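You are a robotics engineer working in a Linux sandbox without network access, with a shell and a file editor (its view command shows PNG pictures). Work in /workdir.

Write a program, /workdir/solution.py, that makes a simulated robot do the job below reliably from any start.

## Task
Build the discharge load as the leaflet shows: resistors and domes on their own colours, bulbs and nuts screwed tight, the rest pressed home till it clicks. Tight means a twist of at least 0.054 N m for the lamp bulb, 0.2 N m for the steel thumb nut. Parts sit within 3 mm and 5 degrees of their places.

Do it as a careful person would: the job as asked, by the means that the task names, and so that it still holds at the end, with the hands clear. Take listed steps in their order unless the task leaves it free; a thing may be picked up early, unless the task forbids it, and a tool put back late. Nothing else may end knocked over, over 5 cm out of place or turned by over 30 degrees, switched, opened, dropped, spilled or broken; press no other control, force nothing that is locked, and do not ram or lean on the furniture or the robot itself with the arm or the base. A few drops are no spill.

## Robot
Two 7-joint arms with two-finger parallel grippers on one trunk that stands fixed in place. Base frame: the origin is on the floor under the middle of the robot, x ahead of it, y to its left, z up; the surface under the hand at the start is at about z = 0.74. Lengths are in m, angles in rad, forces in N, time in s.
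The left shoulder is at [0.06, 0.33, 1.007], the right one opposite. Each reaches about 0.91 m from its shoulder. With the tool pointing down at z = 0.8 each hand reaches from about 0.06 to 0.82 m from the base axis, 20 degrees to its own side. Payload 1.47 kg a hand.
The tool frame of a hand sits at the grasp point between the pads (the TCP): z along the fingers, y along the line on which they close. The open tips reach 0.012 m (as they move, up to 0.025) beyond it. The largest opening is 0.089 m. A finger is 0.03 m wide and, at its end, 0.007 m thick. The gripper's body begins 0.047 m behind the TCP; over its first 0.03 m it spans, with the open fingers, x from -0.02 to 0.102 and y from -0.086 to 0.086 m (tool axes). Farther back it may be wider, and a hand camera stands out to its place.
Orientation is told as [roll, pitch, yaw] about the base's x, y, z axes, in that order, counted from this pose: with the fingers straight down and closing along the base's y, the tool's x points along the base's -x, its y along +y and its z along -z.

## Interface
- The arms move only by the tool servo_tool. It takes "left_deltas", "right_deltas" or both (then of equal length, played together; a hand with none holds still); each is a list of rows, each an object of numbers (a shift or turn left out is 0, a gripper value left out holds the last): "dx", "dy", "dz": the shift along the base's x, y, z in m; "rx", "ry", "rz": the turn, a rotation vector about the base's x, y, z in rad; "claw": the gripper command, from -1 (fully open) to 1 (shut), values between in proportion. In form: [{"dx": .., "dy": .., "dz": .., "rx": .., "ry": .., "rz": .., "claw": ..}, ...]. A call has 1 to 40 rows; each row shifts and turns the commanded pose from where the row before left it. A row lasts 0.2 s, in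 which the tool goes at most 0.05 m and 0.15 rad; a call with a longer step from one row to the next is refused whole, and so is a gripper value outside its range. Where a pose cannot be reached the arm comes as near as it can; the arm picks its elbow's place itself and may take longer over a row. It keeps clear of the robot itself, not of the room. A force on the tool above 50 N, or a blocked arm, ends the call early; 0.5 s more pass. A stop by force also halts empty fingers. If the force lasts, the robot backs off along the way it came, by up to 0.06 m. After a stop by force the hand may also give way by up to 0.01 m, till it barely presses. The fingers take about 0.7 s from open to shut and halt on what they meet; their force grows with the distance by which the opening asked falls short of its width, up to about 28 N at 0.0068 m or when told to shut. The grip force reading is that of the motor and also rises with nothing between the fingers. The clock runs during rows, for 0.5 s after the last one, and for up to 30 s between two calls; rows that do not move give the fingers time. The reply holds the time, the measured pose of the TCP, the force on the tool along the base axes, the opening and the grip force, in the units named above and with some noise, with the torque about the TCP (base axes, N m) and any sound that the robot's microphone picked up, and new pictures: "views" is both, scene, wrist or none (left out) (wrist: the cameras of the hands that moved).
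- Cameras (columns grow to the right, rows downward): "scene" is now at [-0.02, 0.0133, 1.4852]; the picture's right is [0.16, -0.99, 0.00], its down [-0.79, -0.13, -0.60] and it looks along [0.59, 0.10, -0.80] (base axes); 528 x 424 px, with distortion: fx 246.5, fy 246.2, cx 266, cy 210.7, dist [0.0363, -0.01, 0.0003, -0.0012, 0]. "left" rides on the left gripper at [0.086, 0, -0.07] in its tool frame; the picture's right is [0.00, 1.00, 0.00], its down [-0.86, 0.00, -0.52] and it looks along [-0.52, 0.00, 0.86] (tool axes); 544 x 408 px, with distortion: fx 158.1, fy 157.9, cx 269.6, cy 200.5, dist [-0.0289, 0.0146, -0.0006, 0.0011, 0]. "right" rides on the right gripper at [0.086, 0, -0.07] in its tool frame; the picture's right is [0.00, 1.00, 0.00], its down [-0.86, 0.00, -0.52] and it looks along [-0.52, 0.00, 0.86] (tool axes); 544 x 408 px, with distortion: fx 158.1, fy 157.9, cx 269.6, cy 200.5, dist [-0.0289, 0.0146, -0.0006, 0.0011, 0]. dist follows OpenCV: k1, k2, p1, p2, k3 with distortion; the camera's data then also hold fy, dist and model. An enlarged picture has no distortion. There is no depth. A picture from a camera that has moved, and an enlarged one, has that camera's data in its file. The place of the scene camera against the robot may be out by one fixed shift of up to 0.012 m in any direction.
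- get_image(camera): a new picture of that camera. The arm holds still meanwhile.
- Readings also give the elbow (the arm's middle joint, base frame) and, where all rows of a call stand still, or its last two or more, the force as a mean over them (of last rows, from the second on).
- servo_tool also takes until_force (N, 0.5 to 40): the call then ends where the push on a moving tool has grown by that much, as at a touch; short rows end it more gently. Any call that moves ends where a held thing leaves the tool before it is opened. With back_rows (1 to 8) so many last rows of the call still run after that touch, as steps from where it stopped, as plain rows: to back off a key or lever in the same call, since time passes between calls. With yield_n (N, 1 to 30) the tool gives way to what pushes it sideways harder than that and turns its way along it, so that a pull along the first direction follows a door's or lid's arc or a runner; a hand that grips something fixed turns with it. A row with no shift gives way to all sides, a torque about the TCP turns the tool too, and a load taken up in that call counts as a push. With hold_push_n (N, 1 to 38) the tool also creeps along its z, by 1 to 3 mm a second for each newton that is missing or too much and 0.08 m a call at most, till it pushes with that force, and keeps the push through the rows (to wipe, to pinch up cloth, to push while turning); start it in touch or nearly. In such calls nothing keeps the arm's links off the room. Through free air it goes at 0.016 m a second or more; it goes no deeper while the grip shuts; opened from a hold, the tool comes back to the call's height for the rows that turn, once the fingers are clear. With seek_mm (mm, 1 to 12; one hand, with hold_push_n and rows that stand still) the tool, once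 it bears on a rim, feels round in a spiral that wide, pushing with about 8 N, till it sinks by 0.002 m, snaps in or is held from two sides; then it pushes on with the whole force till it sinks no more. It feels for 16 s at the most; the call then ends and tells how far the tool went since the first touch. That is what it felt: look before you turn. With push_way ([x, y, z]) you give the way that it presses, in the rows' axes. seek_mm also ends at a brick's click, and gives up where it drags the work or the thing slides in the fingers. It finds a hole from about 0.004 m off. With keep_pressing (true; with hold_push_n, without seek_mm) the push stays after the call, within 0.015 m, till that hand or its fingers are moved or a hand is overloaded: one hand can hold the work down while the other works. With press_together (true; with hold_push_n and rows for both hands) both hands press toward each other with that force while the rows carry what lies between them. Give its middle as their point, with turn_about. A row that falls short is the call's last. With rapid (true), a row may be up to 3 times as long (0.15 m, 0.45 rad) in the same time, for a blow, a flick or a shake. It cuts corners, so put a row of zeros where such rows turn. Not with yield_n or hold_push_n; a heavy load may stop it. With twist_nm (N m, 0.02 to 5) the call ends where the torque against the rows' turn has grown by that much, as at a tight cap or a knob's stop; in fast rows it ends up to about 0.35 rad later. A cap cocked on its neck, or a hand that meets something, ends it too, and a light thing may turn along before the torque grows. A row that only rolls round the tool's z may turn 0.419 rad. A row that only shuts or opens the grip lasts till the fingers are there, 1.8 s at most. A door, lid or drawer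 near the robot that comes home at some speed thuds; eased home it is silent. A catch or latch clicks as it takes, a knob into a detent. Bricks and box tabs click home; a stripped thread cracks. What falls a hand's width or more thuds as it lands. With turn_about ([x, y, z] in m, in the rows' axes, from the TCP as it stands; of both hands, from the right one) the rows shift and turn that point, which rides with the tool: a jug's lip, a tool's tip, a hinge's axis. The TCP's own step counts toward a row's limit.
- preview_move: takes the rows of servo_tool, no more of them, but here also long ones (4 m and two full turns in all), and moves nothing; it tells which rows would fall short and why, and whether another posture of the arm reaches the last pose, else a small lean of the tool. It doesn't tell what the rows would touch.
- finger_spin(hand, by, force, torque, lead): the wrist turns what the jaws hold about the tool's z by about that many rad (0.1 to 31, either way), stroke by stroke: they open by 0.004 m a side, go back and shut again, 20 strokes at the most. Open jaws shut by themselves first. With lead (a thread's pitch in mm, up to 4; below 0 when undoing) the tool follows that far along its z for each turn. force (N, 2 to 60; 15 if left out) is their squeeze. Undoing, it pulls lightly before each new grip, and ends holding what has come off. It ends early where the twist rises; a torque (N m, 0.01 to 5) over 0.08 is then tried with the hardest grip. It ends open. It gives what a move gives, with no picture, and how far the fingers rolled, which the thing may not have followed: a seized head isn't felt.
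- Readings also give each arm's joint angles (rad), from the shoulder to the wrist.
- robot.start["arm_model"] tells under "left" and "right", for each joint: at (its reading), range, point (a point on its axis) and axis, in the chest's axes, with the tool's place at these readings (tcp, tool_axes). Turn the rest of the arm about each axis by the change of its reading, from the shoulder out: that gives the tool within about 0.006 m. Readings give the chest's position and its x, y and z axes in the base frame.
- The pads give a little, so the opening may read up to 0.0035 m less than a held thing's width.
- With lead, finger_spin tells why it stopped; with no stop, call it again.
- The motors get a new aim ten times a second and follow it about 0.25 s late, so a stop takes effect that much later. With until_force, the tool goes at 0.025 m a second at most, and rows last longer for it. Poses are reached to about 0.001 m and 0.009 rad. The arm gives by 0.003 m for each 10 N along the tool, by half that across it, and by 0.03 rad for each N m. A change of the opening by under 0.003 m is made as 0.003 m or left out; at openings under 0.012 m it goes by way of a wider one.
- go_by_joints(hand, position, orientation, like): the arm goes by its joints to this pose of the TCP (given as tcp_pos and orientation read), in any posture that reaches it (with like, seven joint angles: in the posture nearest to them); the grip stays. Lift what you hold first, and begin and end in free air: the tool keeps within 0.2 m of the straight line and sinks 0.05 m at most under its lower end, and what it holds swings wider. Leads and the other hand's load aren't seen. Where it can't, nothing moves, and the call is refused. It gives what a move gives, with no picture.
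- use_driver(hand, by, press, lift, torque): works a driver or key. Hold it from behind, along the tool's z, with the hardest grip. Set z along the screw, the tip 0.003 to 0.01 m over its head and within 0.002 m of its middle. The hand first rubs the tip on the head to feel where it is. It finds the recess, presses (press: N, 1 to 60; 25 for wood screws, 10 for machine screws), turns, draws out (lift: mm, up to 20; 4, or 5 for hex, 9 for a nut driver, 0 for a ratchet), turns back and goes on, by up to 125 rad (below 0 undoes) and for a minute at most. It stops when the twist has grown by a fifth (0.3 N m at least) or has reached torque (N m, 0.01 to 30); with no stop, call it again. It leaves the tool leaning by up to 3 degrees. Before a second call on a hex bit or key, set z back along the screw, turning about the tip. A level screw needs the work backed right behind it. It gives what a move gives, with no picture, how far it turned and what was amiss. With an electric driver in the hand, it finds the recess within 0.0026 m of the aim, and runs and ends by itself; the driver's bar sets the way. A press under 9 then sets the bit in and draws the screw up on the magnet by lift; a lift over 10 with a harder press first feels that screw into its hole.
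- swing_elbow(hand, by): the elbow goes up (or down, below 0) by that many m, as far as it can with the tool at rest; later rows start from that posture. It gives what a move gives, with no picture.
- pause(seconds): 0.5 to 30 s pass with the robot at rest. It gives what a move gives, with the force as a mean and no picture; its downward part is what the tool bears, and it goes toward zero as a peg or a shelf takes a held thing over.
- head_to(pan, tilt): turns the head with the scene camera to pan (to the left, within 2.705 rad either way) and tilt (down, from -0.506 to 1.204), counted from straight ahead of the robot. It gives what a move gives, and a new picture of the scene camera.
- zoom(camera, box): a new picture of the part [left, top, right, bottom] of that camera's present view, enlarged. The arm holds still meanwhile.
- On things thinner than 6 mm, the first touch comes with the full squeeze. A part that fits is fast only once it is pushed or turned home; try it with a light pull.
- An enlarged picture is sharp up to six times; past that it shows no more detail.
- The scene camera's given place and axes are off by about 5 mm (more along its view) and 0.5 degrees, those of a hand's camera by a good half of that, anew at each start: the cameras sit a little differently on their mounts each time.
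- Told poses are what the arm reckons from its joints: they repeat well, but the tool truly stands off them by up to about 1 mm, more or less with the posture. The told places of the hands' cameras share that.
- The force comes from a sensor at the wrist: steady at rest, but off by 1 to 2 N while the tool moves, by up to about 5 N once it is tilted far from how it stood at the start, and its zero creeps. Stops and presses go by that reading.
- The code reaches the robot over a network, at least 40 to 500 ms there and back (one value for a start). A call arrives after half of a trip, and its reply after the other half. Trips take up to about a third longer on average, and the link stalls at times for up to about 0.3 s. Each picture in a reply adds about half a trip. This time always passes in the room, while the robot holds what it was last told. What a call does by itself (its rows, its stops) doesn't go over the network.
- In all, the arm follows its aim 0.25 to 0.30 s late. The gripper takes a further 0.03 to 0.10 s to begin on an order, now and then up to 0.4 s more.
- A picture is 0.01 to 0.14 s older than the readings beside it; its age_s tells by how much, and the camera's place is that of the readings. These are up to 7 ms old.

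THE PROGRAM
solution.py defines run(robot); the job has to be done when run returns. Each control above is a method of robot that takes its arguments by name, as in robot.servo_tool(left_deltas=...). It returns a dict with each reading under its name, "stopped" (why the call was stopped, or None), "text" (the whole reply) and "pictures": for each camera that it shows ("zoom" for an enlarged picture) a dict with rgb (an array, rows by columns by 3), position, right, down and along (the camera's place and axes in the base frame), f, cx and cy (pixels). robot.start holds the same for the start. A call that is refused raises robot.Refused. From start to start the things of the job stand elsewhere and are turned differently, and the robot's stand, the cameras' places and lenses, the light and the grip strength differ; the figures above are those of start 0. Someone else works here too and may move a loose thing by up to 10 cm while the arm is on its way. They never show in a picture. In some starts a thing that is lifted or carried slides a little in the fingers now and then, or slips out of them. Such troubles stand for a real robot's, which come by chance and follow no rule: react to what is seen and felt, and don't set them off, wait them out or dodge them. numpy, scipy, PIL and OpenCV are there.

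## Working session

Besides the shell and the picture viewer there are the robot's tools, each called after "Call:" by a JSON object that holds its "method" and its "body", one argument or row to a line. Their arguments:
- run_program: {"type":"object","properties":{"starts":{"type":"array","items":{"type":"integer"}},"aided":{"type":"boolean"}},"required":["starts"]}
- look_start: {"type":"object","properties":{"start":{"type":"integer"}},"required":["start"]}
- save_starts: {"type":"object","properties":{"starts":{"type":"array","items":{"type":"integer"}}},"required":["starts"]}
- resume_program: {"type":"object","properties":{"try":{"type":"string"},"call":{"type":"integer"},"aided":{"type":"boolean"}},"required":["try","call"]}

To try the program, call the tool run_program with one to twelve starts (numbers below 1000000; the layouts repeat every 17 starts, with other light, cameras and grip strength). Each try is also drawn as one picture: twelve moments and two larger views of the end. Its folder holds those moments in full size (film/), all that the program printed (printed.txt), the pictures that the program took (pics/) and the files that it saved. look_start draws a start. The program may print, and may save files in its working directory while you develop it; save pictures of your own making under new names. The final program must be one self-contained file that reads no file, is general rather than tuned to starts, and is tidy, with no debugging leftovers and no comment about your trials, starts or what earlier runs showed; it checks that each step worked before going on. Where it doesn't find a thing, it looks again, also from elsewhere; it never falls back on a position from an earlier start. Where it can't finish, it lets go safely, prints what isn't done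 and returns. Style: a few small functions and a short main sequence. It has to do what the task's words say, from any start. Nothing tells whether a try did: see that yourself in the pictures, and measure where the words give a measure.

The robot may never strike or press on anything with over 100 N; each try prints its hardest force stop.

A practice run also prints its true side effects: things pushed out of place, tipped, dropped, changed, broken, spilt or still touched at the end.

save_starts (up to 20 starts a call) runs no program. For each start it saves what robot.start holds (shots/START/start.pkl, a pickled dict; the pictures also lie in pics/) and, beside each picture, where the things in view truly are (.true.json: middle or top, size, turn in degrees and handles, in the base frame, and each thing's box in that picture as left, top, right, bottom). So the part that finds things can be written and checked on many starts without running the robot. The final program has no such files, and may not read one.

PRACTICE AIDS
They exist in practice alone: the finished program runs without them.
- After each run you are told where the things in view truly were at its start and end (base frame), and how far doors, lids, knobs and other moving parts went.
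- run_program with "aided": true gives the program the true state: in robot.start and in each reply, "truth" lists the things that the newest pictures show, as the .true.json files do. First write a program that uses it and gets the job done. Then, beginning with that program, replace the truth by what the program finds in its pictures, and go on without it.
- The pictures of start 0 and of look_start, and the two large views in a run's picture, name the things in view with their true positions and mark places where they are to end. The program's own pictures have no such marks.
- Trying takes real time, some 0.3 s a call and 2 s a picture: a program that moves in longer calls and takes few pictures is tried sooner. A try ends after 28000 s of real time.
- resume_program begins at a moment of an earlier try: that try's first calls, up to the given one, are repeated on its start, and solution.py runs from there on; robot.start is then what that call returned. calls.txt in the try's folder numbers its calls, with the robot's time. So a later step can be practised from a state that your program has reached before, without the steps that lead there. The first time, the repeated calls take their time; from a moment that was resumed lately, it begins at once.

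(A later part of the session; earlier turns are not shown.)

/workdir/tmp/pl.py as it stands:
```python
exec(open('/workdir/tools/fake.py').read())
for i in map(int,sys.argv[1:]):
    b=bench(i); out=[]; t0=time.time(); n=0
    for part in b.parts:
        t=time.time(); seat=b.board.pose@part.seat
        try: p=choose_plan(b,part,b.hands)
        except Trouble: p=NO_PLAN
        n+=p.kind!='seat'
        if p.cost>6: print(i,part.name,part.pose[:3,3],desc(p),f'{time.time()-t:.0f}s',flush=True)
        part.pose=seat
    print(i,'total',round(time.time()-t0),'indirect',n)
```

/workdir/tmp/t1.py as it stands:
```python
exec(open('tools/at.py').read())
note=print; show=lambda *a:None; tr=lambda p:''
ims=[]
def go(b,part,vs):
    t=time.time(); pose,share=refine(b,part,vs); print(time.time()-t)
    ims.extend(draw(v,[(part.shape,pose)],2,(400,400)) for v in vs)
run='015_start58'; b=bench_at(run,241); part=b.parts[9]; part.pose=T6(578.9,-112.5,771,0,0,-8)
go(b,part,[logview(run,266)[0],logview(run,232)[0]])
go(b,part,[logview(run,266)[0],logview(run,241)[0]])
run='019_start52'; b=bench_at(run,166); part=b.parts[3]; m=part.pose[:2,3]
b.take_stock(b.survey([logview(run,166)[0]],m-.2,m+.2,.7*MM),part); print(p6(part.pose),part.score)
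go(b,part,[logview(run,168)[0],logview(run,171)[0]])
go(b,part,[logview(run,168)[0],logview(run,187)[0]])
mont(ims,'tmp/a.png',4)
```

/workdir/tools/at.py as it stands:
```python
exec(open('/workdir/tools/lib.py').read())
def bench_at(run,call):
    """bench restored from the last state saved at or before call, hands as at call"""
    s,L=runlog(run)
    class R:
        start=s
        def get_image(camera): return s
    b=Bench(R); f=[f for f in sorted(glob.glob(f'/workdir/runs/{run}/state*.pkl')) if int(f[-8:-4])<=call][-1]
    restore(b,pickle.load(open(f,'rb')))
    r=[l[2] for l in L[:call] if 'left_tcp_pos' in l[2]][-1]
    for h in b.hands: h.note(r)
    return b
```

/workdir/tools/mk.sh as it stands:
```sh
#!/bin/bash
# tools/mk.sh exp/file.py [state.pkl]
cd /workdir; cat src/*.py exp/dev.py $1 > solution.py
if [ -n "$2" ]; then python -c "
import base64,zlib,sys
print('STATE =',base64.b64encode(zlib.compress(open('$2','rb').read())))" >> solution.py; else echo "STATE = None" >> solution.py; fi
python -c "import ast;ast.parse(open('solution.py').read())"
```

```bash
cd /workdir && cat src/i_bench.py src/j_grasp.py
```

```text
# ---------------------------------------------------------------- the workplace: what is where, and moving about in it

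OUTWARD = turn(Z * np.pi) @ DOWN
PARKED = {"left": shift(0.3, 0.33, 1.25) @ OUTWARD, "right": shift(0.3, -0.4, 1.25) @ OUTWARD}
AREA = np.array([(0.2, -0.8), (1.05, 0.85)])
SURE, LIKELY = 0.5, 0.2
CHANCE = np.random.default_rng(0)


class Bench:
    def __init__(self, robot):
        self.robot, self.steps = robot, leaflet_steps()
        self.hands = [Hand(robot, "left"), Hand(robot, "right")]
        self.board, self.leaflet = Thing("board", BOARD), Thing("leaflet", LEAFLET)
        self.parts = [part for step in self.steps for part in step]
        self.racks = [Thing("large rack", LARGE_RACK), Thing("small rack", SMALL_RACK, 2)]
        self.things = [self.board, self.leaflet, *self.racks, *self.parts, Thing("stand", STAND, 2)]
        self.mat, self.scene_correction, self.first_survey = AREA, np.eye(4), None

    def terrain(self, without=None):
        return Terrain([thing for thing in self.things if thing is not without])

    def other(self, hand):
        return self.hands[hand is self.hands[0]]

    @property
    def wall(self):
        return self.mat[1, 1]

    # Moving

    def room(self, hand, postures, terrain, skin=None):
        """How far the arm keeps from each kind of obstacle, less a margin.

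        With points on its hand given, those count too, and so does the other arm.
        """
        frames = hand.arm.frames(postures)
        balls, tools = hand.balls(frames), frames[:, 6] @ hand.arm.tool
        own = np.concatenate([balls, tools[:, None, :3, 3]], axis=1)
        room = [terrain.clearance(balls[:, 3:], 60) - 0.06, self.wall - 0.09 - balls[..., 1], own[:, 5:, 0] - 0.12]
        if skin is not None:
            skin, other = skin @ tools[:, :3, :3].transpose(0, 2, 1) + tools[:, None, :3, 3], self.other(hand)
            others = np.vstack([other.balls(other.arm.frames([other.posture]))[0], other.arm.shoulder,
                                apply(other.pose, [(0, 0, -0.02), (0.03, 0, -0.1)])])
            room += [terrain.clearance(skin, 20) - 0.025, self.wall - 0.03 - skin[..., 1],
                     np.linalg.norm(own[:, :, None] - others, axis=3).min(2) - 0.18]
            if hand.load:
                room += [tools[:, :2, 3] - self.mat[0] - 0.06, TABLE + 0.22 - tools[:, 2:3, 3]]
        return np.transpose([kind.min(1) for kind in room])

    def posture_for(self, hand, pose, terrain, near=None):
        """The easiest free posture for a pose, or the one closest to a given posture, and its cost."""
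        postures = hand.arm.postures(pose, margin=0.1)
        if not len(postures):
            return np.inf, None
        slack = np.minimum(postures - hand.arm.limits[:, 0], hand.arm.limits[:, 1] - postures)
        costs = postures ** 2 @ (0.15, 0, 0.4, 0, 0.05, 0, 0.01) + np.exp(-slack / 0.2).sum(1) * 3
        costs += np.exp((0.7 - postures[:, 3]) / 0.25)
        if near is not None:
            costs = np.abs(postures - near).max(1)
        postures, costs = postures[np.argsort(costs)[:40]], np.sort(costs)[:40]
        room = self.room(hand, postures, terrain).min(1)
        costs = np.where(room > 0, costs + 0.3 * np.exp(-np.abs(room) / 0.02), np.inf)
        return costs.min(), postures[costs.argmin()]

    def routes(self, hand, goal, terrain):
        """Free ways through joint space from the present posture to a goal, the most direct first."""
        skin = hand.skin()
        least = np.minimum(self.room(hand, [hand.posture, goal], terrain, skin).min(0), 0) - MM
        for spread in np.linspace(0, 0.8, 400):
            shares = np.array([[0.4 * CHANCE.random()], [1 - 0.4 * CHANCE.random()]])
            detour = hand.posture + shares * (goal - hand.posture) + CHANCE.normal(0, spread, 7)
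            stops = [*np.clip(detour, *(hand.arm.limits + (0.1, -0.1)).T), goal] if spread else [goal]
            path = [np.linspace(a, b, int(np.abs(b - a).max() / 0.04) + 2) for a, b in zip([hand.posture, *stops], stops)]
            if np.all(self.room(hand, np.vstack(path), terrain, skin) > least):
                yield stops

    def clear_over(self, hand, pose, terrain):
        """The pose, raised until the hand and its load are well clear of everything."""
        return shift(z=max(0, 0.035 - terrain.clearance(apply(pose, hand.skin()), 20).min())) @ pose

    def rise(self, hand):
        terrain = self.terrain()
        for _ in range(3):
            if (risen := self.clear_over(hand, hand.pose, terrain))[2, 3] > hand.pose[2, 3] + 5 * MM:
                hand.glide(risen, step=0.01)

    def reaches(self, hand, pose, near=None):
        """Rise into free air and go to a pose, or to the lowest one in free air over it. Tells whether it got there."""
        terrain = self.terrain()
        self.rise(hand)
        cost, goal = self.posture_for(hand, self.clear_over(hand, pose, terrain), terrain, near)
        for _ in range(3 if cost < np.inf else 0):
            begun = hand.posture
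            for stops in itertools.islice(self.routes(hand, goal, terrain), 5):
                try:
                    for stop in stops:
                        hand.swing(stop)
                    return True
                except self.robot.Refused:
                    if hand.posture is not begun:
                        break
        note('NO WAY', cost, p6(pose))
        return False

    def travel(self, hand, pose, near=None):
        if not self.reaches(hand, pose, near):
            raise Trouble(f"the {hand.name} arm has no free way")

    def park(self, hand):
        if apart(hand.pose, PARKED[hand.name], 1) > 0.05:
            self.travel(hand, PARKED[hand.name])

    # Looking

    def overview(self):
        """The whole mat from the head camera, joined from enlarged pictures, with both arms out of the way."""
        for hand in self.hands:
            self.park(hand)
        lens = lens_of(self.robot.head_to(pan=0, tilt=0.9)["pictures"]["scene"])
        aims = [(x, -0.14, 0.22) for x in (-0.5, 0, 0.5)] + [(x, 0.23, 0.22) for x in (-0.72, -0.24, 0.24, 0.72)]
        return [enlarged(self.robot, "scene", lens, aim, self.scene_correction) for aim in aims]

    def find_fixtures(self, views):
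        """The mat, whose left edge lies against the wall, and the board and the leaflet on it."""
        view = overhead(views, *AREA, 2 * MM)
        mat = cv2.morphologyEx(is_mat(view.rgb) * view.open, cv2.MORPH_OPEN, np.ones((7, 7)))
        columns, rows = (np.flatnonzero(mat.mean(axis) > 0.2) for axis in (0, 1))
        self.mat = view.on_level([(columns[-1], rows[-1] - 10), (columns[0], rows[0] + 8)], TABLE)[:, :2]
        silhouettes = View(np.where(mat[..., None], MAT, PALETTE["white"][0]), view.pose, view.focal, view.centre)
        for thing, seen in ((self.board, views), (self.leaflet, [silhouettes])):
            matches = Survey(overhead(seen, *self.mat, 1.5 * MM)).seek(thing, Terrain([]))
            score, thing.pose = max(matches, key=first, default=(0, None))
            if score < LIKELY:
                raise Trouble(f"the {thing.name} is not to be seen")
            thing.pose, thing.fixed = thing.levelled(thing.pose), True

    def survey(self, views, low, high, pixel):
        view = overhead(views, np.maximum(low, self.mat[0]), np.minimum(high, self.mat[1]), pixel)
        corners = apply(self.leaflet.pose, LEAFLET.edges[:, :3])
        view.blank(corners[corners[:, 2] < (TABLE + 3 * view.eye[2]) / 4], int(0.012 / pixel))
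        view.screens = [(PLINTH, self.board.pose)]
        return Survey(view)

    def check_places(self, survey):
        """Confirm the things that are still where they were. Returns the others, each with its leads so far."""
        doubtful = {}
        for thing in self.things:
            if thing.pose is None and all(hand.load is not thing for hand in self.hands):
                doubtful[thing] = []
            elif thing.pose is not None and not thing.fixed and survey.view.frames(thing.shape, thing.pose):
                thing.score, thing.pose = survey.settle(thing.shape, thing.pose)
                if thing.score * thing.trust(thing.pose) < SURE:
                    doubtful[thing], thing.pose = [(1.3, thing.pose)], None
            if thing.pose is not None:
                survey.explain(thing.shape, thing.pose)
        return doubtful

    def take_stock(self, survey, wanted=None):
        """Bring up to date where the loose things in a survey are, taking most pains over the one that is wanted."""
        def accept(score, thing, pose):
            thing.pose, thing.score = pose, score
            survey.explain(thing.shape, pose)
            del doubtful[thing]

        def best_lead(things):
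            return max(((favour * thing.trust(pose) * score, thing, pose) for thing in things
                        for favour, pose in doubtful[thing] if favour * (score := survey.rate(thing.shape, pose)[0]) > LIKELY),
                       key=first, default=(0,))

        doubtful = self.check_places(survey)
        for thing in sorted(doubtful, key=lambda thing: -thing.shape.girth * thing.shape.radius):
            expected = doubtful[thing] or wanted in (None, thing)
            doubtful[thing] = doubtful[thing] + [(1, pose) for _, pose in survey.seek(thing, Terrain(self.racks, solids=1))]
            if (lead := best_lead([thing]))[0] > SURE:
                accept(*lead)
            elif not expected:
                del doubtful[thing]
        if wanted in doubtful:
            doubtful[wanted] += [(0.85, pose) for _, pose in survey.seek(wanted, self.terrain(), anyhow=True)]
        while (lead := best_lead(doubtful))[0]:
            accept(*lead)

    def sight_board(self, views):
        """Where the board seems to be in the views of one camera, as a view, points on the board and their pixels."""
        middle = self.board.pose[:2, 3]
        survey = Survey(overhead(views, middle - (0.2, 0.3), middle + (0.2, 0.3), MM))
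        rough = survey.settle(BOARD, survey.rate(BOARD, self.board.pose, 0.05, 3)[1])[1]
        view = views[0] if len(views) == 1 else survey.view
        pose, share = fit_pose([view], BOARD, rough, [5 * MM] * 3 + [DEG] * 3, (5, 4, 3, 2, 1.2, 0.8, 0.6))
        points = view.outline(BOARD, pose)[0]
        note('board seen', p6(pose), share)
        return [(views[0], points, views[0].project(apply(pose, points)))] if share > 0.35 else []

    def align(self, sightings, camera_spread, board_spread):
        """Move the board to where all sightings agree, and return the correction of the camera's pose."""
        def misses(values):
            board, correction = nudged(self.board.pose, values[:6] * board_spread), nudge(values[6:] * camera_spread)
            gaps = [view.project(apply(view.pose @ inverse(view.pose @ correction) @ board, points)) - pixels
                    for view, points, pixels in sightings]
            return np.r_[np.vstack(gaps).ravel() / 5, values]

        values = least_squares(misses, np.zeros(12)).x; res=misses(values).std()*5
        self.board.pose = nudged(self.board.pose, values[:6] * board_spread)
        note('aligned', p6(self.board.pose), p6(nudge(values[6:] * camera_spread)), res)
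        return nudge(values[6:] * camera_spread)

    def calibrate(self, hand):
        """Find how the hand's camera truly sits, from views of the board from several sides."""
        sightings = []
        middle = apply(self.board.pose, (-0.01, 0.07 * np.sign(hand.arm.shoulder[1]), 0.03))
        outward = np.arctan2(*(middle - hand.arm.shoulder)[1::-1])
        for yaw, lean in ((-120, -10), (-55, 20), (0, -10), (55, 20), (120, -10)):
            if self.reaches(hand, shift(*middle) @ turn(Z * outward) @ turn(-Y * 0.2) @ turn(Z * yaw * DEG) @ OUTWARD
                            @ turn(Y * lean * DEG) @ shift(-0.06, 0, -0.13)):
                sightings += self.sight_board([hand.look(middle, 0.15)])
        if len(sightings) < 2:
            raise Trouble(f"the {hand.name} hand does not see the board")
        hand.correction = hand.correction @ self.align(
            sightings, [4 * MM] * 3 + [0.5 * DEG] * 3, (0.03, 0.03, 2 * MM, 0.1 * DEG, 0.1 * DEG, 2 * DEG))
        hand.set_lift(TABLE - self.board.pose[2, 3])
        self.board.pose = self.board.levelled(self.board.pose)
        self.park(hand)

    def get_ready(self):
        views = self.overview()
        self.find_fixtures(views)
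        for hand in self.hands:
            self.calibrate(hand)
        self.scene_correction = self.align(self.sight_board(views), [8 * MM] * 3 + [0.6 * DEG] * 3, np.zeros(6))
        views, board = self.overview(), self.board.pose
        self.find_fixtures(views)
        self.board.pose = board
        self.first_survey = self.survey(views, *self.mat, MM)
        self.take_stock(self.first_survey)


# ---------------------------------------------------------------- choosing a grasp

TIPS = np.array([(x, 0, z) for x in range(-56, 57, 4) for z in np.arange(-24, 26, 1.5)]) * MM
Stance = collections.namedtuple("Stance", "part tool posture")
Plan = collections.namedtuple("Plan", "cost kind hand pinch start end")
NO_PLAN = Plan(25, None, None, None, None, None)
SHUT = Pinch(None, 0.0, None, 0.0)


@functools.cache
def jaws(width, gap):
    """Points on the hand, both shut on this width and opened by the gap, counted from the middle of the shut tips."""
    shapes = [hand_shape(round(opening / MM)) for opening in (width, width + 2 * gap)]
    return np.vstack([rows[:, :3] for shape in shapes for rows in (shape.edges, shape.faces)]) - Z * tip_reach(width)


def styles(part, pinch, step):
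    """The tool's directions in the part's frame, each with the places for the tips and how poorly they hold."""
    patch = apply(pinch.frame, pinch.patch)
    for tilt in np.arange(-180, 180, step):
        if tilt and part.fold == ROUND and abs(pinch.frame[:3, 1] @ part.axis) > 0.9 or part.axis is Y and abs(tilt) > 70:
            continue
        frame = pinch.frame @ turn(Y * tilt * DEG) @ DOWN
        on_pad = apply(inverse(frame), patch) - TIPS[:, None]
        inset = np.minimum(0.015 - np.abs(on_pad[..., 0]), 0.02 - np.abs(on_pad[..., 2] + 0.02))
        depth = inset.max(1)
        held = inset > np.minimum(depth - MM, MM)[:, None]
        held = held / held.sum(1, keepdims=True)
        middle = held @ patch
        spread = np.sqrt(np.abs(held @ patch ** 2 - middle ** 2).sum(1))
        costs = (6 * np.exp(-depth / (2.7 * MM)) + np.minimum(3.5 * MM / (spread + MM), 2) ** 2
                 + np.sqrt(middle ** 2 @ (1, 1, 0.1)) / 0.012 + (GAP - pinch.gap) / (0.5 * MM))
        usable = depth > (-0.1 * min(pinch.width, 0.025) if part.fold == ROUND else 1.5 * MM)
        usable &= TIPS[:, 2] - apply(inverse(frame), part.shape.corners)[:, 2].min() < 0.052
        if usable.any():
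            yield frame, TIPS[usable], costs[usable]


def slant_cost(frame):
    """Hands that point down and close level are best; those that lean too far are ruled out."""
    slant, skew = np.arccos(np.clip(-frame[2, 2], -1, 1)), abs(frame[2, 1])
    return (slant / (45 * DEG)) ** 2 + 6 * skew ** 2 if slant < 70 * DEG and skew < 0.75 else np.inf


def crowding(bench, terrain, points, moves):
    """The cost of how near the points of a hand come to other things, for each of the moves."""
    to_wall = bench.wall - points[:, 1].max() - moves[:, 1]
    costs = np.where(to_wall > 8 * MM, np.exp(-np.abs(to_wall) / 0.02), np.inf)
    near = points[terrain.clearance(points, 60) + moves[:, 2].min() < 6 * MM]
    near = near[np.argsort(near[:, 2])]
    near = near[np.unique(terrain.cells(near) @ (terrain.CELLS[1], 1), return_index=True)[1]]
    level, which = np.unique(moves.round(3) * (1, 1, 0), axis=0, return_inverse=True)
    for margin, cost in ((0, np.inf), (1, 3), (2, 1), (5, 0.5)):
        clearance = terrain.clearance(near + level[:, None], margin).min(1, initial=1)[which.ravel()] + moves[:, 2]
        costs += np.where(clearance < MM, cost, 0.5 * np.exp(-np.abs(clearance) / MM))
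        if np.isinf(costs).all():
            break
    return costs


def stances(bench, hand, terrain, pinch, grasp, tips, poses, allowance=np.inf):
    """For each place of the tips, the cost of the best of the part's poses, and that pose with the arm's posture."""
    costs, chosen = np.full(len(tips), np.inf), np.full(len(tips), None)
    for slant, pose in sorted(((slant_cost(pose @ grasp), pose) for pose in poses), key=first):
        frame, places = pose @ grasp, tips - Z * tip_reach(pinch.width)
        if slant < min(allowance, costs.min() + 0.5):
            cost, posture = bench.posture_for(hand, frame @ shift(*places.mean(0)), terrain)
            if cost + slant < min(allowance, costs.min() + 0.5):
                points = apply(frame, jaws(pinch.width, pinch.gap))
                cost = cost + slant + crowding(bench, terrain, points, tips @ frame[:3, :3].T)
                for k in np.flatnonzero(cost < costs):
                    costs[k], chosen[k] = cost[k], Stance(pose, frame @ shift(*places[k]), posture)
    return costs, chosen


def workable(bench, plan, terrain):
    """Whether the arm gets to both ends of a plan, and into the free air over them."""
    return all(bench.posture_for(plan.hand, shift(z=height) @ stance.tool, terrain, stance.posture)[0] < 0.9
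               for stance in (plan.start, plan.end) for height in (0, 0.08))


def best_rest(part, found, grasp):
    """How the part is best laid down from this grasp, and at what cost: as it lies well, or else as it was found."""
    rests = [(rank / 2, pose) for rank, way in enumerate([*part.ways, part.halfway])
             for pose in part.alike(part.resting(way))]
    rests.append((6, part.resting(shift(*-found[:3, 3]) @ found)))
    return min(((cost + slant_cost(pose @ grasp), pose) for cost, pose in rests), key=first)


def plan_grasp(bench, hands, part, pose, terrain, kind):
    """The best grasp of the part in this pose. One of the kind "seat" must also serve to put it into its seat.

    After misses, chance has a say, so that the same grasp is not tried over and over.
    """
    ends, pinches = [part.alike(pose)], part.pinches + [pinch._replace(gap=GAP / 2) for pinch in part.pinches]
    if kind == "seat":
        ends, pinches = [*ends, part.alike(bench.board.pose @ part.seat)], part.pinches
    best, options = NO_PLAN, []
    for pinch in pinches:
        for grasp, tips, costs in styles(part, pinch, 15 / len(ends)):
            costs = costs + min(part.misses, 3) * CHANCE.random() + (kind == "aside" and best_rest(part, pose, grasp)[0])
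            slants = sum(min(slant_cost(pose @ grasp) for pose in poses) for poses in ends)
            options.append((costs.min() + slants, pinch, grasp, tips, costs))
    for (least, pinch, grasp, tips, costs), hand in itertools.product(sorted(options, key=first), hands):
        if least + 0.3 < best.cost:
            chosen = []
            for poses in ends:
                more, found = stances(bench, hand, terrain, pinch, grasp, tips, poses, best.cost - costs.min())
                costs, chosen = costs + more, [*chosen, found]
            k = costs.argmin()
            if costs[k] < best.cost and workable(bench, plan := Plan(costs[k], kind, hand, pinch, chosen[0][k], chosen[-1][k]), terrain):
                best = plan
    return best


def push_strokes(part, terrain):
    """The free ways to slide the part: how hemmed in it then is, a frame facing the side to push on, and the stroke."""
    body = apply(part.pose, thinned(part.shape.faces[:, :3], 400))
    along = part.pose[:3, :3] @ (part.axis if abs(part.pose[2, :3] @ part.axis) < 0.7 else X)
    lowest = min(terrain.clearance(body, 0).min(), 0) - MM
    for side, veer in itertools.product(range(4), (-0.5, 0, 0.5)):
        face = shift(*part.pose[:3, 3]) @ turn(Z * (np.arctan2(along[1], along[0]) + side * np.pi / 2))
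        steps = np.outer(np.arange(8, 41 if body[:, 2].min() < TABLE + 4 * MM else 17, 4) * MM, (face @ turn(Z * veer))[:3, 0])
        steps = steps[np.cumprod(np.mean(terrain.clearance(body + steps[:, None], 0) < max(lowest, -3 * MM), 1) < 0.01) > 0]
        if len(steps) > 1:
            hemmed = np.mean(terrain.under(body + steps[-1], 14) > face[2, 3] - 3 * MM)
            yield 10 * hemmed - len(steps) / 3 + 3, face @ shift(apply(inverse(face), body)[:, 0].min()), steps[-1]


def plan_push(bench, hands, part, terrain):
    """The best stroke of the shut fingers that slides the part toward open space."""
    best = NO_PLAN
    for (hemmed, face, stroke), hand in itertools.product(sorted(push_strokes(part, terrain), key=first), hands):
        for yaw, lean, aside, height in itertools.product((0, 90, 180, 270), (0, 0.4), (0, -0.007, 0.007), (-0.003, 0.002)):
            grasp = (shift(-0.003, aside, height) @ turn(-Y * lean) @ shift(-0.007 if yaw % 180 else -0.015)
                     @ turn(Z * yaw * DEG) @ DOWN)
            tips = np.outer(np.linspace(0, 1, 5), stroke @ (face @ grasp)[:3, :3])
            cost = 6 + hemmed + (abs(aside) + height) / 0.005
            costs, found = stances(bench, hand, terrain, SHUT, grasp, tips, [face], best.cost - cost)
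            plan = Plan(cost + costs.max(), "push", hand, SHUT, found[0], found[-1])
            if plan.cost < best.cost and workable(bench, plan, terrain):
                best = plan
    return best


def choose_plan(bench, part, hands):
    """Take the part straight to its seat; failing that, aside to a free spot; failing that, push it or look closer."""
    terrain = bench.terrain(without=part)
    plan, detour = plan_grasp(bench, hands, part, part.pose, terrain, "seat"), 5.5 + 2 * part.moves
    if plan.cost > detour + 1:
        aside = plan_grasp(bench, hands, part, part.pose, terrain, "aside")
        plan = aside if aside.cost + detour < plan.cost or not plan.hand else plan
    if plan.cost > 12 - 2 * part.misses:
        push = plan_push(bench, hands, part, terrain)
        plan = push if push.hand and push.cost < plan.cost + 2 * part.misses else plan
    if not plan.hand:
        plan = plan_grasp(bench, hands, part, part.pose, Terrain([]), "look")
    note('plan', part.name, desc(plan))
    if not plan.hand:
        raise Trouble("it is out of reach")
    return plan
```

```bash
cd /workdir && cat src/k_pick.py src/l_fit.py src/m_job.py
```

```text
# ---------------------------------------------------------------- picking a part up

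FINE = (3, 2, 1.2, 0.8, 0.6)


def odd_poses(part, surveys):
    """The poses, of all heights and turned any way, that best suit the surveys of two close views."""
    (aside, above), view, shape = surveys, surveys[0].view, part.shape

    def along_sight(pose, step):
        places = view.on_level(view.project(pose[:3, 3]), np.arange(TABLE + step / 2, TABLE + 0.11, step)[:, None])
        return [shift(*place - pose[:3, 3]) @ pose for place in places]

    rough = [aside.rate(shape, shift(*pose[:3, 3]) @ way, 0.022, 2)
             for pose in along_sight(part.pose, 0.028) for way in part.tumbles()]
    both = []
    for score, pose in sorted(rough, key=first)[-120:]:
        other, pose = max((above.rate(shape, moved, 3 * MM, 2) for moved in along_sight(pose, 4 * MM)
                           if apart(moved, pose) < 0.03), key=first)
        both.append((score * other, pose))
    return [pose for _, pose in sorted(both, key=first)[-40:]]


def refine(bench, part, views):
    """The part's pose in two close views, and how well it fits: flat on the mat, unless raised or tilted fits better."""
    middle = part.pose[:2, 3]
    surveys = [Survey(overhead([view], middle - 0.17, middle + 0.17, 0.7 * MM)) for view in views]
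    for survey, thing in itertools.product(surveys, bench.things):
        if thing.pose is not None and thing is not part:
            survey.explain(thing.shape, thing.pose, weight=1.5 if thing is bench.board else 6)

    def extent(pose):
        return sum(len(view.outline(part.shape, pose)[0]) for view in views) + 1

    def fitted(rough, spread=(4 * MM, 4 * MM, 4 * MM, 15 * DEG, 15 * DEG, 15 * DEG)):
        pose, share = fit_pose(views, part.shape, rough, spread, (4, *FINE))
        looks = np.prod([survey.rate(part.shape, pose)[0] for survey in surveys])
        return share * looks ** 0.15 * min(extent(pose) / expected, 1.6) ** 0.3, share, pose

    expected = extent(part.pose)
    flat = max((fitted(part.levelled(pose), (3 * MM, 3 * MM, MM, DEG, DEG, 6 * DEG)) for pose in part.lookalikes(part.pose)), key=first)
    best = max(map(fitted, (flat[2], *part.lookalikes(part.pose))), key=first)
    if best[0] < 0.55:
        best = max(best, *map(fitted, odd_poses(part, surveys)), key=first)
        best = max(best, *map(fitted, part.lookalikes(best[2])), key=first)
    score, share, pose = best if best[0] > flat[0] + 0.03 else flat
    note('refined', part.name, p6(pose), np.array([*flat[:2], *best[:2], part.score]).round(2), tr(pose)); show(views, [(part.shape, pose)])
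    return pose, score


def stand_off(bench, plan, misses):
    """Bring the hand to a place above and beside its grasp: at first behind it, if the arm can get there."""
    hand, tool = plan.hand, plan.start.tool
    back = unit((0.3 * unit(hand.arm.shoulder - tool[:3, 3]) - tool[:3, 2]) * (1, 1, 0))
    bench.park(bench.other(hand))
    hand.grip(max(0.07, plan.pinch.width + 2 * GAP))
    for height, veer in itertools.product((0.1, 0.05), np.roll((0, 60, -60, 120, -120, 180), -(misses % 3))):
        if bench.reaches(hand, shift(*apply(turn(Z * veer * DEG), 0.08 * back) + height * Z) @ tool, plan.start.posture):
            return
    raise Trouble("the hand cannot get a good look at it")


def observe(bench, hand, part):
    """Take stock around a part, unless it lies on the board, from where the hand is. Returns a close view of it."""
    middle = part.pose[:3, 3]
    if Terrain([bench.board], solids=1).under(middle, 0) < TABLE + MM:
        bench.take_stock(bench.survey([hand.look(middle, 0.14)], middle[:2] - 0.2, middle[:2] + 0.2, 0.7 * MM), part)
    if part.pose is None:
        raise Trouble("it is no longer where it was")
    return hand.look(part.pose[:3, 3], part.shape.radius + 0.02)


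def close_in(bench, part):
    """Bring a hand over the part, looking at it from two places on the way. Returns the plan for moving it."""
    plan, planned_for = choose_plan(bench, part, bench.hands), part.pose
    stand_off(bench, plan, part.misses)
    hand, from_aside = plan.hand, observe(bench, plan.hand, part)
    if apart(part.pose, planned_for) > 0.01:
        plan = choose_plan(bench, part, [hand])
    for again in range(4):
        bench.travel(hand, plan.start.tool, plan.start.posture)
        pose, share = refine(bench, part, [from_aside, hand.look(part.pose[:3, 3], part.shape.radius + 0.03)])
        if share < 0.25:
            raise Trouble("it does not look like that part")
        before, part.pose = part.pose, pose
        if not again or min(apart(alike, before) for alike in part.alike(pose)) > 2 * MM:
            plan = choose_plan(bench, part, [hand])
        if plan.kind == "look":
            raise Trouble("the fingers cannot get at it")
        if np.linalg.norm(turn_between(hand.pose, plan.start.tool)) < 0.3:
            return plan
    raise Trouble("it does not keep still")


def reach_down(plan):
    """Bring the fingers down beside the part, at the last along the faces of their pads."""
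    hand, tool = plan.hand, plan.start.tool
    hand.grip(plan.pinch.width + 2 * plan.pinch.gap)
    hand.glide(shift(*0.03 * unit(Z - tool[2, 1] * tool[:3, 1])) @ tool, tool, until_force=6)
    note('at grasp', p6(inverse(tool) @ hand.pose), hand.posture, plan.start.posture)
    if np.linalg.norm((hand.pose - tool)[:3, 3]) > 3 * MM:
        raise Trouble("the fingers did not get down to it")


def take_hold(part, plan):
    hand = plan.hand
    hand.grip(0)
    note('width', hand.width, plan.pinch.width)
    if abs(hand.width + MM - plan.pinch.width) > 4 * MM:
        hand.grip(max(hand.width, plan.pinch.width) + 2 * GAP)
        raise Trouble("the fingers did not get hold of it")
    hand.load, hand.held_width, hand.hold = part, hand.width, inverse(hand.pose) @ plan.start.part
    part.pose, part.found = None, plan.start.part
    hand.hold[1, 3] = (inverse(plan.start.tool) @ plan.start.part)[1, 3]


def push(part, plan):
    plan.hand.glide(plan.end.tool, until_force=10)
    part.pose = shift(*(plan.hand.pose - plan.start.tool)[:2, 3]) @ part.pose


# ---------------------------------------------------------------- putting a part down, or in its seat

LIKELY_SLIDE = np.array([2 * MM, MM, 2 * MM, 2 * DEG, 3 * DEG, 2 * DEG])


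def let_go(bench, hand):
    hand.load.pose, hand.load = hand.pose @ hand.hold, None
    hand.grip(hand.width + 2 * GAP)
    bench.rise(hand)


def free_spots(part, terrain):
    """A few places with plenty of room for the part and for the fingers around it, the handiest first."""
    spots = np.array([(x, y) for x in np.arange(0.33, 0.75, 0.01) for y in np.arange(-0.45, 0.4, 0.01)])
    cramped = sum(terrain.under(spots, int(part.shape.radius / MM) + margin) > TABLE + MM for margin in (0, 5, 15, 30, 50))
    costs = np.linalg.norm(spots - (0.43, -0.05), axis=1) + 0.15 * cramped
    for _ in range(6):
        spot = spots[costs.argmin()]
        yield costs.min(), shift(*spot)
        costs += np.linalg.norm(spots - spot, axis=1) < 0.07


def ways_to_lay(bench, hand, terrain):
    """Stances that lay the load on a free spot, flat if the grasp allows, and with its top toward the robot."""
    part, skin, ways = hand.load, hand.skin(), []
    rest = best_rest(part, part.found, inverse(hand.hold))[1]
    rest = shift(z=TABLE - apply(rest @ inverse(hand.hold), skin)[:, 2].min()) @ rest
    for far, spot in free_spots(part, terrain):
        options = []
        for yaw in range(0, 360, 30):
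            pose = spot @ swung(rest, yaw * DEG)
            cost, posture = bench.posture_for(hand, tool := pose @ inverse(hand.hold), terrain)
            if cost < np.inf and terrain.clearance(apply(tool, skin), 5).min() > -5 * MM:
                options.append((cost + 3 * far + 2 * pose[0, 2], Stance(pose, tool, posture)))
        ways += [(cost + rank, stance) for rank, (cost, stance) in enumerate(sorted(options, key=first))]
    return [stance for _, stance in sorted(ways, key=first)[:12]]


def set_aside(bench, hand):
    """Lay the load down where a new grasp can take it to its seat."""
    part, terrain, options = hand.load, bench.terrain(), []
    for stance in ways_to_lay(bench, hand, terrain):
        options.append((plan_grasp(bench, bench.hands, part, stance.part, terrain, "seat").cost, stance))
        if len(options) > 2 and min(options, key=first)[0] < 5.5:
            break
    note('aside', [(round(c,1), p6(s.part)[:2].round().tolist()) for c, s in options])
    for _, stance in sorted(options, key=first):
        if bench.reaches(hand, stance.tool, stance.posture):
            hand.glide(stance.tool, shift(z=-0.025) @ stance.tool, step=3 * MM, until_force=4)
            let_go(bench, hand)
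            part.pose, part.moves = part.levelled(part.pose), part.moves + 1
            return
    raise Trouble("there is no place to put it down")


def sight_load(bench, hand, as_grasped, target):
    """Find how the load sits in the fingers, where it may have slid. Returns the view, which also shows the target."""
    part, fits = hand.load, []
    view = hand.look((hand.pose @ hand.hold + target)[:3, 3] / 2, part.shape.radius + 0.035)
    for slide in itertools.product((0, -3 * MM, 3 * MM), [0], (0, -3 * MM, 3 * MM), [0], (0, -4 * DEG, 4 * DEG), [0]):
        values, (share,) = fit_edges(lambda values: [(view, part.shape, hand.pose @ nudged(as_grasped, slide + values))],
                                     LIKELY_SLIDE / 3, FINE)
        fits.append((share - 0.12 * any(slide) - 0.02 * np.sum(((slide + values) / LIKELY_SLIDE) ** 2), share, slide + values))
    _, share, slide = max(fits, key=first)
    hand.hold = nudged(as_grasped, slide)
    note('inhand', np.r_[slide[:3]/MM,slide[3:]/DEG].round(1), share, fits[0][1], tr(hand.pose @ hand.hold)); show([view], [(part.shape, hand.pose @ hand.hold)])
    if share < 0.25:
        raise Trouble("it does not sit right in the fingers")
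    view.screens = [(part.shape, hand.pose @ hand.hold)]
    return view


def board_in(bench, view):
    """How the board is shifted in this view from where it is taken to be."""
    view.screens += [(part.shape, part.pose) for part in bench.parts if part.fixed]
    pose, share = fit_pose([view], BOARD, bench.board.pose, [MM] * 3 + [0.2 * DEG] * 3, FINE)
    note('board', p6(inverse(bench.board.pose) @ pose), share)
    view.screens.append((BOARD, pose))
    return pose @ inverse(bench.board.pose) if share > 0.35 else np.eye(4)


def line_up(bench, hand, stance, as_grasped):
    """Hold the load just over the mouth of its seat. Returns the hand's pose that would put it fully in."""
    bench.travel(hand, stance.tool, stance.posture)
    for _ in range(5):
        goal = board_in(bench, sight_load(bench, hand, as_grasped, stance.part)) @ stance.part @ inverse(hand.hold)
        over = shift(z=hand.load.entry + 5 * MM) @ goal
        off = apart(over, hand.pose, 0.03)
        hand.glide(over, until_force=8)
        if off < 4 * MM:
            return goal
    raise Trouble("it cannot be lined up with its seat")


def press(hand, depth, force):
    """Go straight down by this much and press on with the force. The aim slants the way in which the arm gives."""
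    home, give = shift(z=-depth) @ hand.pose, MM * (Z + 0.4 * unit((hand.pose[:3, 3] - hand.arm.shoulder) * (1, 1, 0)))
    r = hand.glide(home, shift(*-(force + 4) * give) @ home, step=2.5 * MM, until_force=force)
    if not r["stopped"]:
        note('EASE', hand.force)
        hand.glide(shift(*0.75 * hand.force[2] * give) @ hand.aim)
    return r


def feel_in(hand, goal):
    """Lower the load toward its goal, feeling round if it bears on the rim. Tells whether it has entered."""
    entry, hand.clicked = hand.load.entry, False; seat = goal @ hand.hold

    def entered():
        return hand.clicked or (hand.pose - goal)[2, 3] < max(entry - 4 * MM, entry / 2)

    r = hand.glide(shift(z=entry + 3 * MM) @ goal, shift(z=-3 * MM) @ goal, step=2 * MM, until_force=4); where('touch', hand, seat, r)
    if entered():
        return True
    felt = hand.play([{}] * 3, hold_push_n=8, push_way=[0, 0, -1], seek_mm=3); where('seek', hand, seat, felt)
    return (entered() or "sank" in str(felt["stopped"])) and np.linalg.norm((hand.pose - goal)[:2, 3]) < 5 * MM


def insert(bench, hand, stance):
    """Set the load into its seat and let go. After a miss, aim to either side along the pads, where sight is least sure."""
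    part, as_grasped = hand.load, hand.hold
    for aside in (0, 2.5 * MM, -2.5 * MM):
        goal = shift(*aside * np.cross(stance.tool[:3, 1], Z)) @ line_up(bench, hand, stance, as_grasped); save(bench)
        if feel_in(hand, goal):
            if not part.thread:
                r = press(hand, (hand.pose - goal)[2, 3], 20); where('press', hand, goal @ hand.hold, r)
            let_go(bench, hand)
            part.placed, part.clicked = True, hand.clicked
            return
    raise Trouble("it does not go into its seat")


def inspect(bench, hand, part):
    """Look at a part that was let go in its seat. Returns the seat as seen, and how far the part stands over it."""
    seat = bench.board.pose @ part.seat
    hand.grip(max(hand.width, 0.06))
    view = hand.look(seat[:3, 3], part.shape.radius + 0.035)
    view.screens = [(part.shape, seat)]
    seat = board_in(bench, view) @ seat
    fits = []
    for height, (roll, pitch) in itertools.product(np.arange(0, part.entry, 4 * MM), ((0, 0), (5, 0), (-5, 0), (0, 5), (0, -5))):
        pose, share = fit_pose([view], part.shape, seat @ nudge((0, 0, height - 0.01, roll * DEG, pitch * DEG, 0)) @ shift(z=0.01),
                               (0.2 * MM, 0.2 * MM, 3 * MM, DEG, DEG, DEG), FINE)
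        fits.append((share - 0.02 * abs(roll + pitch), pose))
    share, pose = max(fits, key=first)
    note('inspect', p6(inverse(seat) @ pose), share, tr(pose)); show([view], [(part.shape, pose)])
    part.pose = pose
    if share < 0.3 and not part.clicked:
        part.placed = False
        raise Trouble("it is not in its seat")
    return seat, (pose - seat)[2, 3]


def stand_over(bench, part, opening, height):
    """Bring a hand over the part in its seat. Returns it and the stance with its tips at this height on the part."""
    seat, grasp = bench.board.pose @ part.seat, shift(z=height) @ turn(turn_between(UPRIGHT, part.pinches[0].frame)) @ DOWN

    def remoteness(hand):
        return max(0.67, np.linalg.norm((seat[:3, 3] - hand.arm.shoulder)[:2])), np.linalg.norm((seat - hand.pose)[:3, 3])

    for hand in sorted(bench.hands, key=remoteness):
        bench.park(bench.other(hand))
        _, (stance,) = stances(bench, hand, Terrain([]), SHUT._replace(width=opening), grasp, np.zeros((1, 3)), part.alike(seat))
        if stance and bench.reaches(hand, stance.tool, stance.posture):
            return hand, stance
    raise Trouble("no hand can get at it from above")


def screw_tight(hand, pitch, torque):
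    """Run down what is between the fingers and tighten it. Tells whether the twist twice rose to the torque."""
    def rises_to(twist, by):
        reply = hand.note(hand.robot.finger_spin(hand=hand.name, by=by, torque=twist, lead=pitch)); note('spin', hand.pose[:3,3], reply["fingers rolled"], reply['strokes'])
        return "rose to the torque" in str(reply["stopped"])

    return (any(rises_to(min(torque, 0.1), 31) for _ in range(5))
            and all(any(rises_to(torque, 2.5) for _ in range(3)) for _ in range(2)))


def fasten(bench, part):
    """Screw a part in its seat tight, or press it home with the finger tips, until it is seen to be fully down."""
    grip = part.pinches[0]
    if part.thread:
        opening, height = grip.width + 0.014, apply(grip.frame, grip.patch)[:, 2].min() - 0.5 * MM
    else:
        opening, height = part.spread, part.shape.corners[:, 2].max()
    hand, stance = stand_over(bench, part, opening, height)
    fast = not part.thread and (part.clicked or part.shape is BRIDGE)
    for tries in range(4):
        seat, proud = inspect(bench, hand, part); save(bench)
        if fast and proud < (2.2 if tries else 1.2) * MM:
            part.pose, part.fixed = bench.board.pose @ part.seat, True
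            return
        if tries < 3:
            touch = shift(*(seat - stance.part)[:3, 3] + proud * Z) @ stance.tool
            hand.grip(opening); hand.hold = inverse(stance.tool) @ stance.part
            r = hand.glide(shift(z=0.02) @ touch, touch, until_force=5); where('above', hand, seat, r)
            if part.thread:
                fast = screw_tight(hand, part.thread.pitch, part.thread.tight * (1.35 - 0.12 * tries))
            else:
                hand.clicked = part.clicked
                r = press(hand, proud + (hand.pose - touch)[2, 3], 32 + 6 * tries); where('top press', hand, seat, r)
                fast = part.clicked = hand.clicked
            bench.rise(hand)
    part.placed = False
    raise Trouble("it does not go home")


def fit(bench, part):
    """One go at a loose part: it ends in its seat, or in a place from where it is easier to take there."""
    lead = part.pose
    try:
        plan = close_in(bench, part)
    except Trouble:
        part.false_leads.append(lead if part.pose is None else part.pose)
        raise
    try:
        reach_down(plan)
        if plan.kind == "push":
            part.misses = 0
            return push(part, plan)
        take_hold(part, plan)
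        if plan.kind == "seat":
            insert(bench, plan.hand, plan.end)
    finally:
        if plan.hand.load:
            set_aside(bench, plan.hand)
        bench.rise(plan.hand)


# ---------------------------------------------------------------- the job

def sight_fallen(bench, part, survey):
    """The best match of a part that fell, among what has changed in the head camera's survey since the start."""
    change = np.linalg.norm(np.log((survey.view.rgb + 20) / (bench.first_survey.view.rgb + 20)), axis=2)
    survey.explained = survey.likeness["mat"] + np.where(cv2.blur(change, (7, 7)) > 0.13, 0.04, 4)
    survey.edges *= 1 - 0.7 * bench.first_survey.edges
    for other in bench.parts:
        if other.pose is not None and other is not part:
            survey.explain(other.shape, other.pose)
            survey.wipe(other.shape, other.pose)
    matches = survey.seek(part, Terrain([])) + survey.seek(part, bench.terrain(without=part), anyhow=True)
    return max(((score * part.trust(pose), pose) for score, pose in matches), key=first, default=(0, None))


def sightings(bench, part):
    """Where a part seems to be, and how surely: to the head camera, then to the hands' cameras from place to place."""
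    def sighting(survey):
        part.pose, part.score = None, 0
        bench.take_stock(survey, part)
        return part.score, part.pose

    survey = bench.survey(bench.overview(), *bench.mat, MM)
    from_head = sighting(survey)
    yield from_head if part.found is None else sight_fallen(bench, part, survey)
    yield from_head
    for y, x in itertools.product(np.arange(bench.mat[0, 1] + 0.1, bench.wall - 0.1, 0.2), (0.4, 0.67)):
        hand, middle = bench.hands[int(y < 0)], np.array([x + 0.07, y])
        bench.park(bench.other(hand))
        if bench.reaches(hand, shift(x, y, TABLE + 0.17) @ turn(-Y * 0.4) @ OUTWARD):
            yield sighting(bench.survey([hand.look((*middle, TABLE), 0.22)], middle - 0.3, middle + 0.3, MM))


def search(bench, part):
    """Look for a lost part until it is plainly seen, or else go by the best sighting."""
    best = 0, None
    for sighting in sightings(bench, part):
        best = max(best, sighting, key=first); note('search', sighting[1] is not None and p6(sighting[1]), float(sighting[0]))
        if best[0] > 0.3:
            break
    part.pose = best[1]
    if part.pose is None:
        raise Trouble("it is nowhere to be seen")


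def do_step(bench, parts):
    """Fit the parts of one step of the leaflet, coming back to those that give trouble."""
    troubles = {}
    for _, part, _ in itertools.product(range(3), parts, range(4)):
        if not part.fixed:
            try:
                save(bench); note('=====', part.name, bench.parts.index(part))
                for hand in bench.hands:
                    if hand.load:
                        set_aside(bench, hand)
                if part.pose is None or not part.placed and part.trust(part.pose) < 0.5:
                    search(bench, part)
                if not part.placed:
                    fit(bench, part)
                if part.placed:
                    fasten(bench, part)
            except (Trouble, bench.robot.Refused) as trouble:
                part.misses += 1
                troubles[part] = trouble; note('TROUBLE', trouble)
    if left := [f"{part.name}: {troubles.get(part, 'no grasp takes it to its seat')}" for part in parts if not part.fixed]:
        raise Trouble("; ".join(left))


def run(robot):
    bench = Bench(robot)
    try:
        bench.get_ready()
        for parts in bench.steps:
            do_step(bench, parts)
    except (Trouble, robot.Refused) as trouble:
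        print(f"Stopped ({trouble}). Not fitted:", ", ".join(part.name for part in bench.parts if not part.fixed))
    for hand in bench.hands:
        bench.park(hand)
```

```bash
cd /workdir && (time python tmp/pl.py 0) 2>&1 | tail -30 & cd /workdir; (time python tmp/t1.py) 2>&1 | tail -30; wait
```

```text
refined link plug [ 566.77 -112.67  792.6     0.74   43.92   -0.14] [0.09 0.18 0.58 0.66 0.  ] 
8.17267656326294
refined link plug [ 566.73 -112.87  790.38    0.86   49.21    1.16] [0.06 0.13 0.55 0.68 0.  ] 
10.400202751159668
[ 522.91 -361.41  751.     23.08   83.02  -25.07] 0.6487477
refined bulb [ 521.48 -362.77  758.2    19.3    89.53  -28.28] [0.22 0.32 0.53 0.68 0.65] 
6.436031818389893
refined bulb [ 521.49 -362.77  759.31   23.85   88.28  -23.8 ] [0.12 0.23 0.32 0.5  0.65] 
6.515301942825317

real	0m35.221s
user	0m34.538s
sys	0m0.236s
0 total 41 indirect 1

real	0m43.646s
user	0m42.882s
sys	0m0.329s
```

```bash
cd /workdir && tools/mk.sh exp/full.py && wc solution.py
```

```text
 1832 11929 95833 solution.py
```

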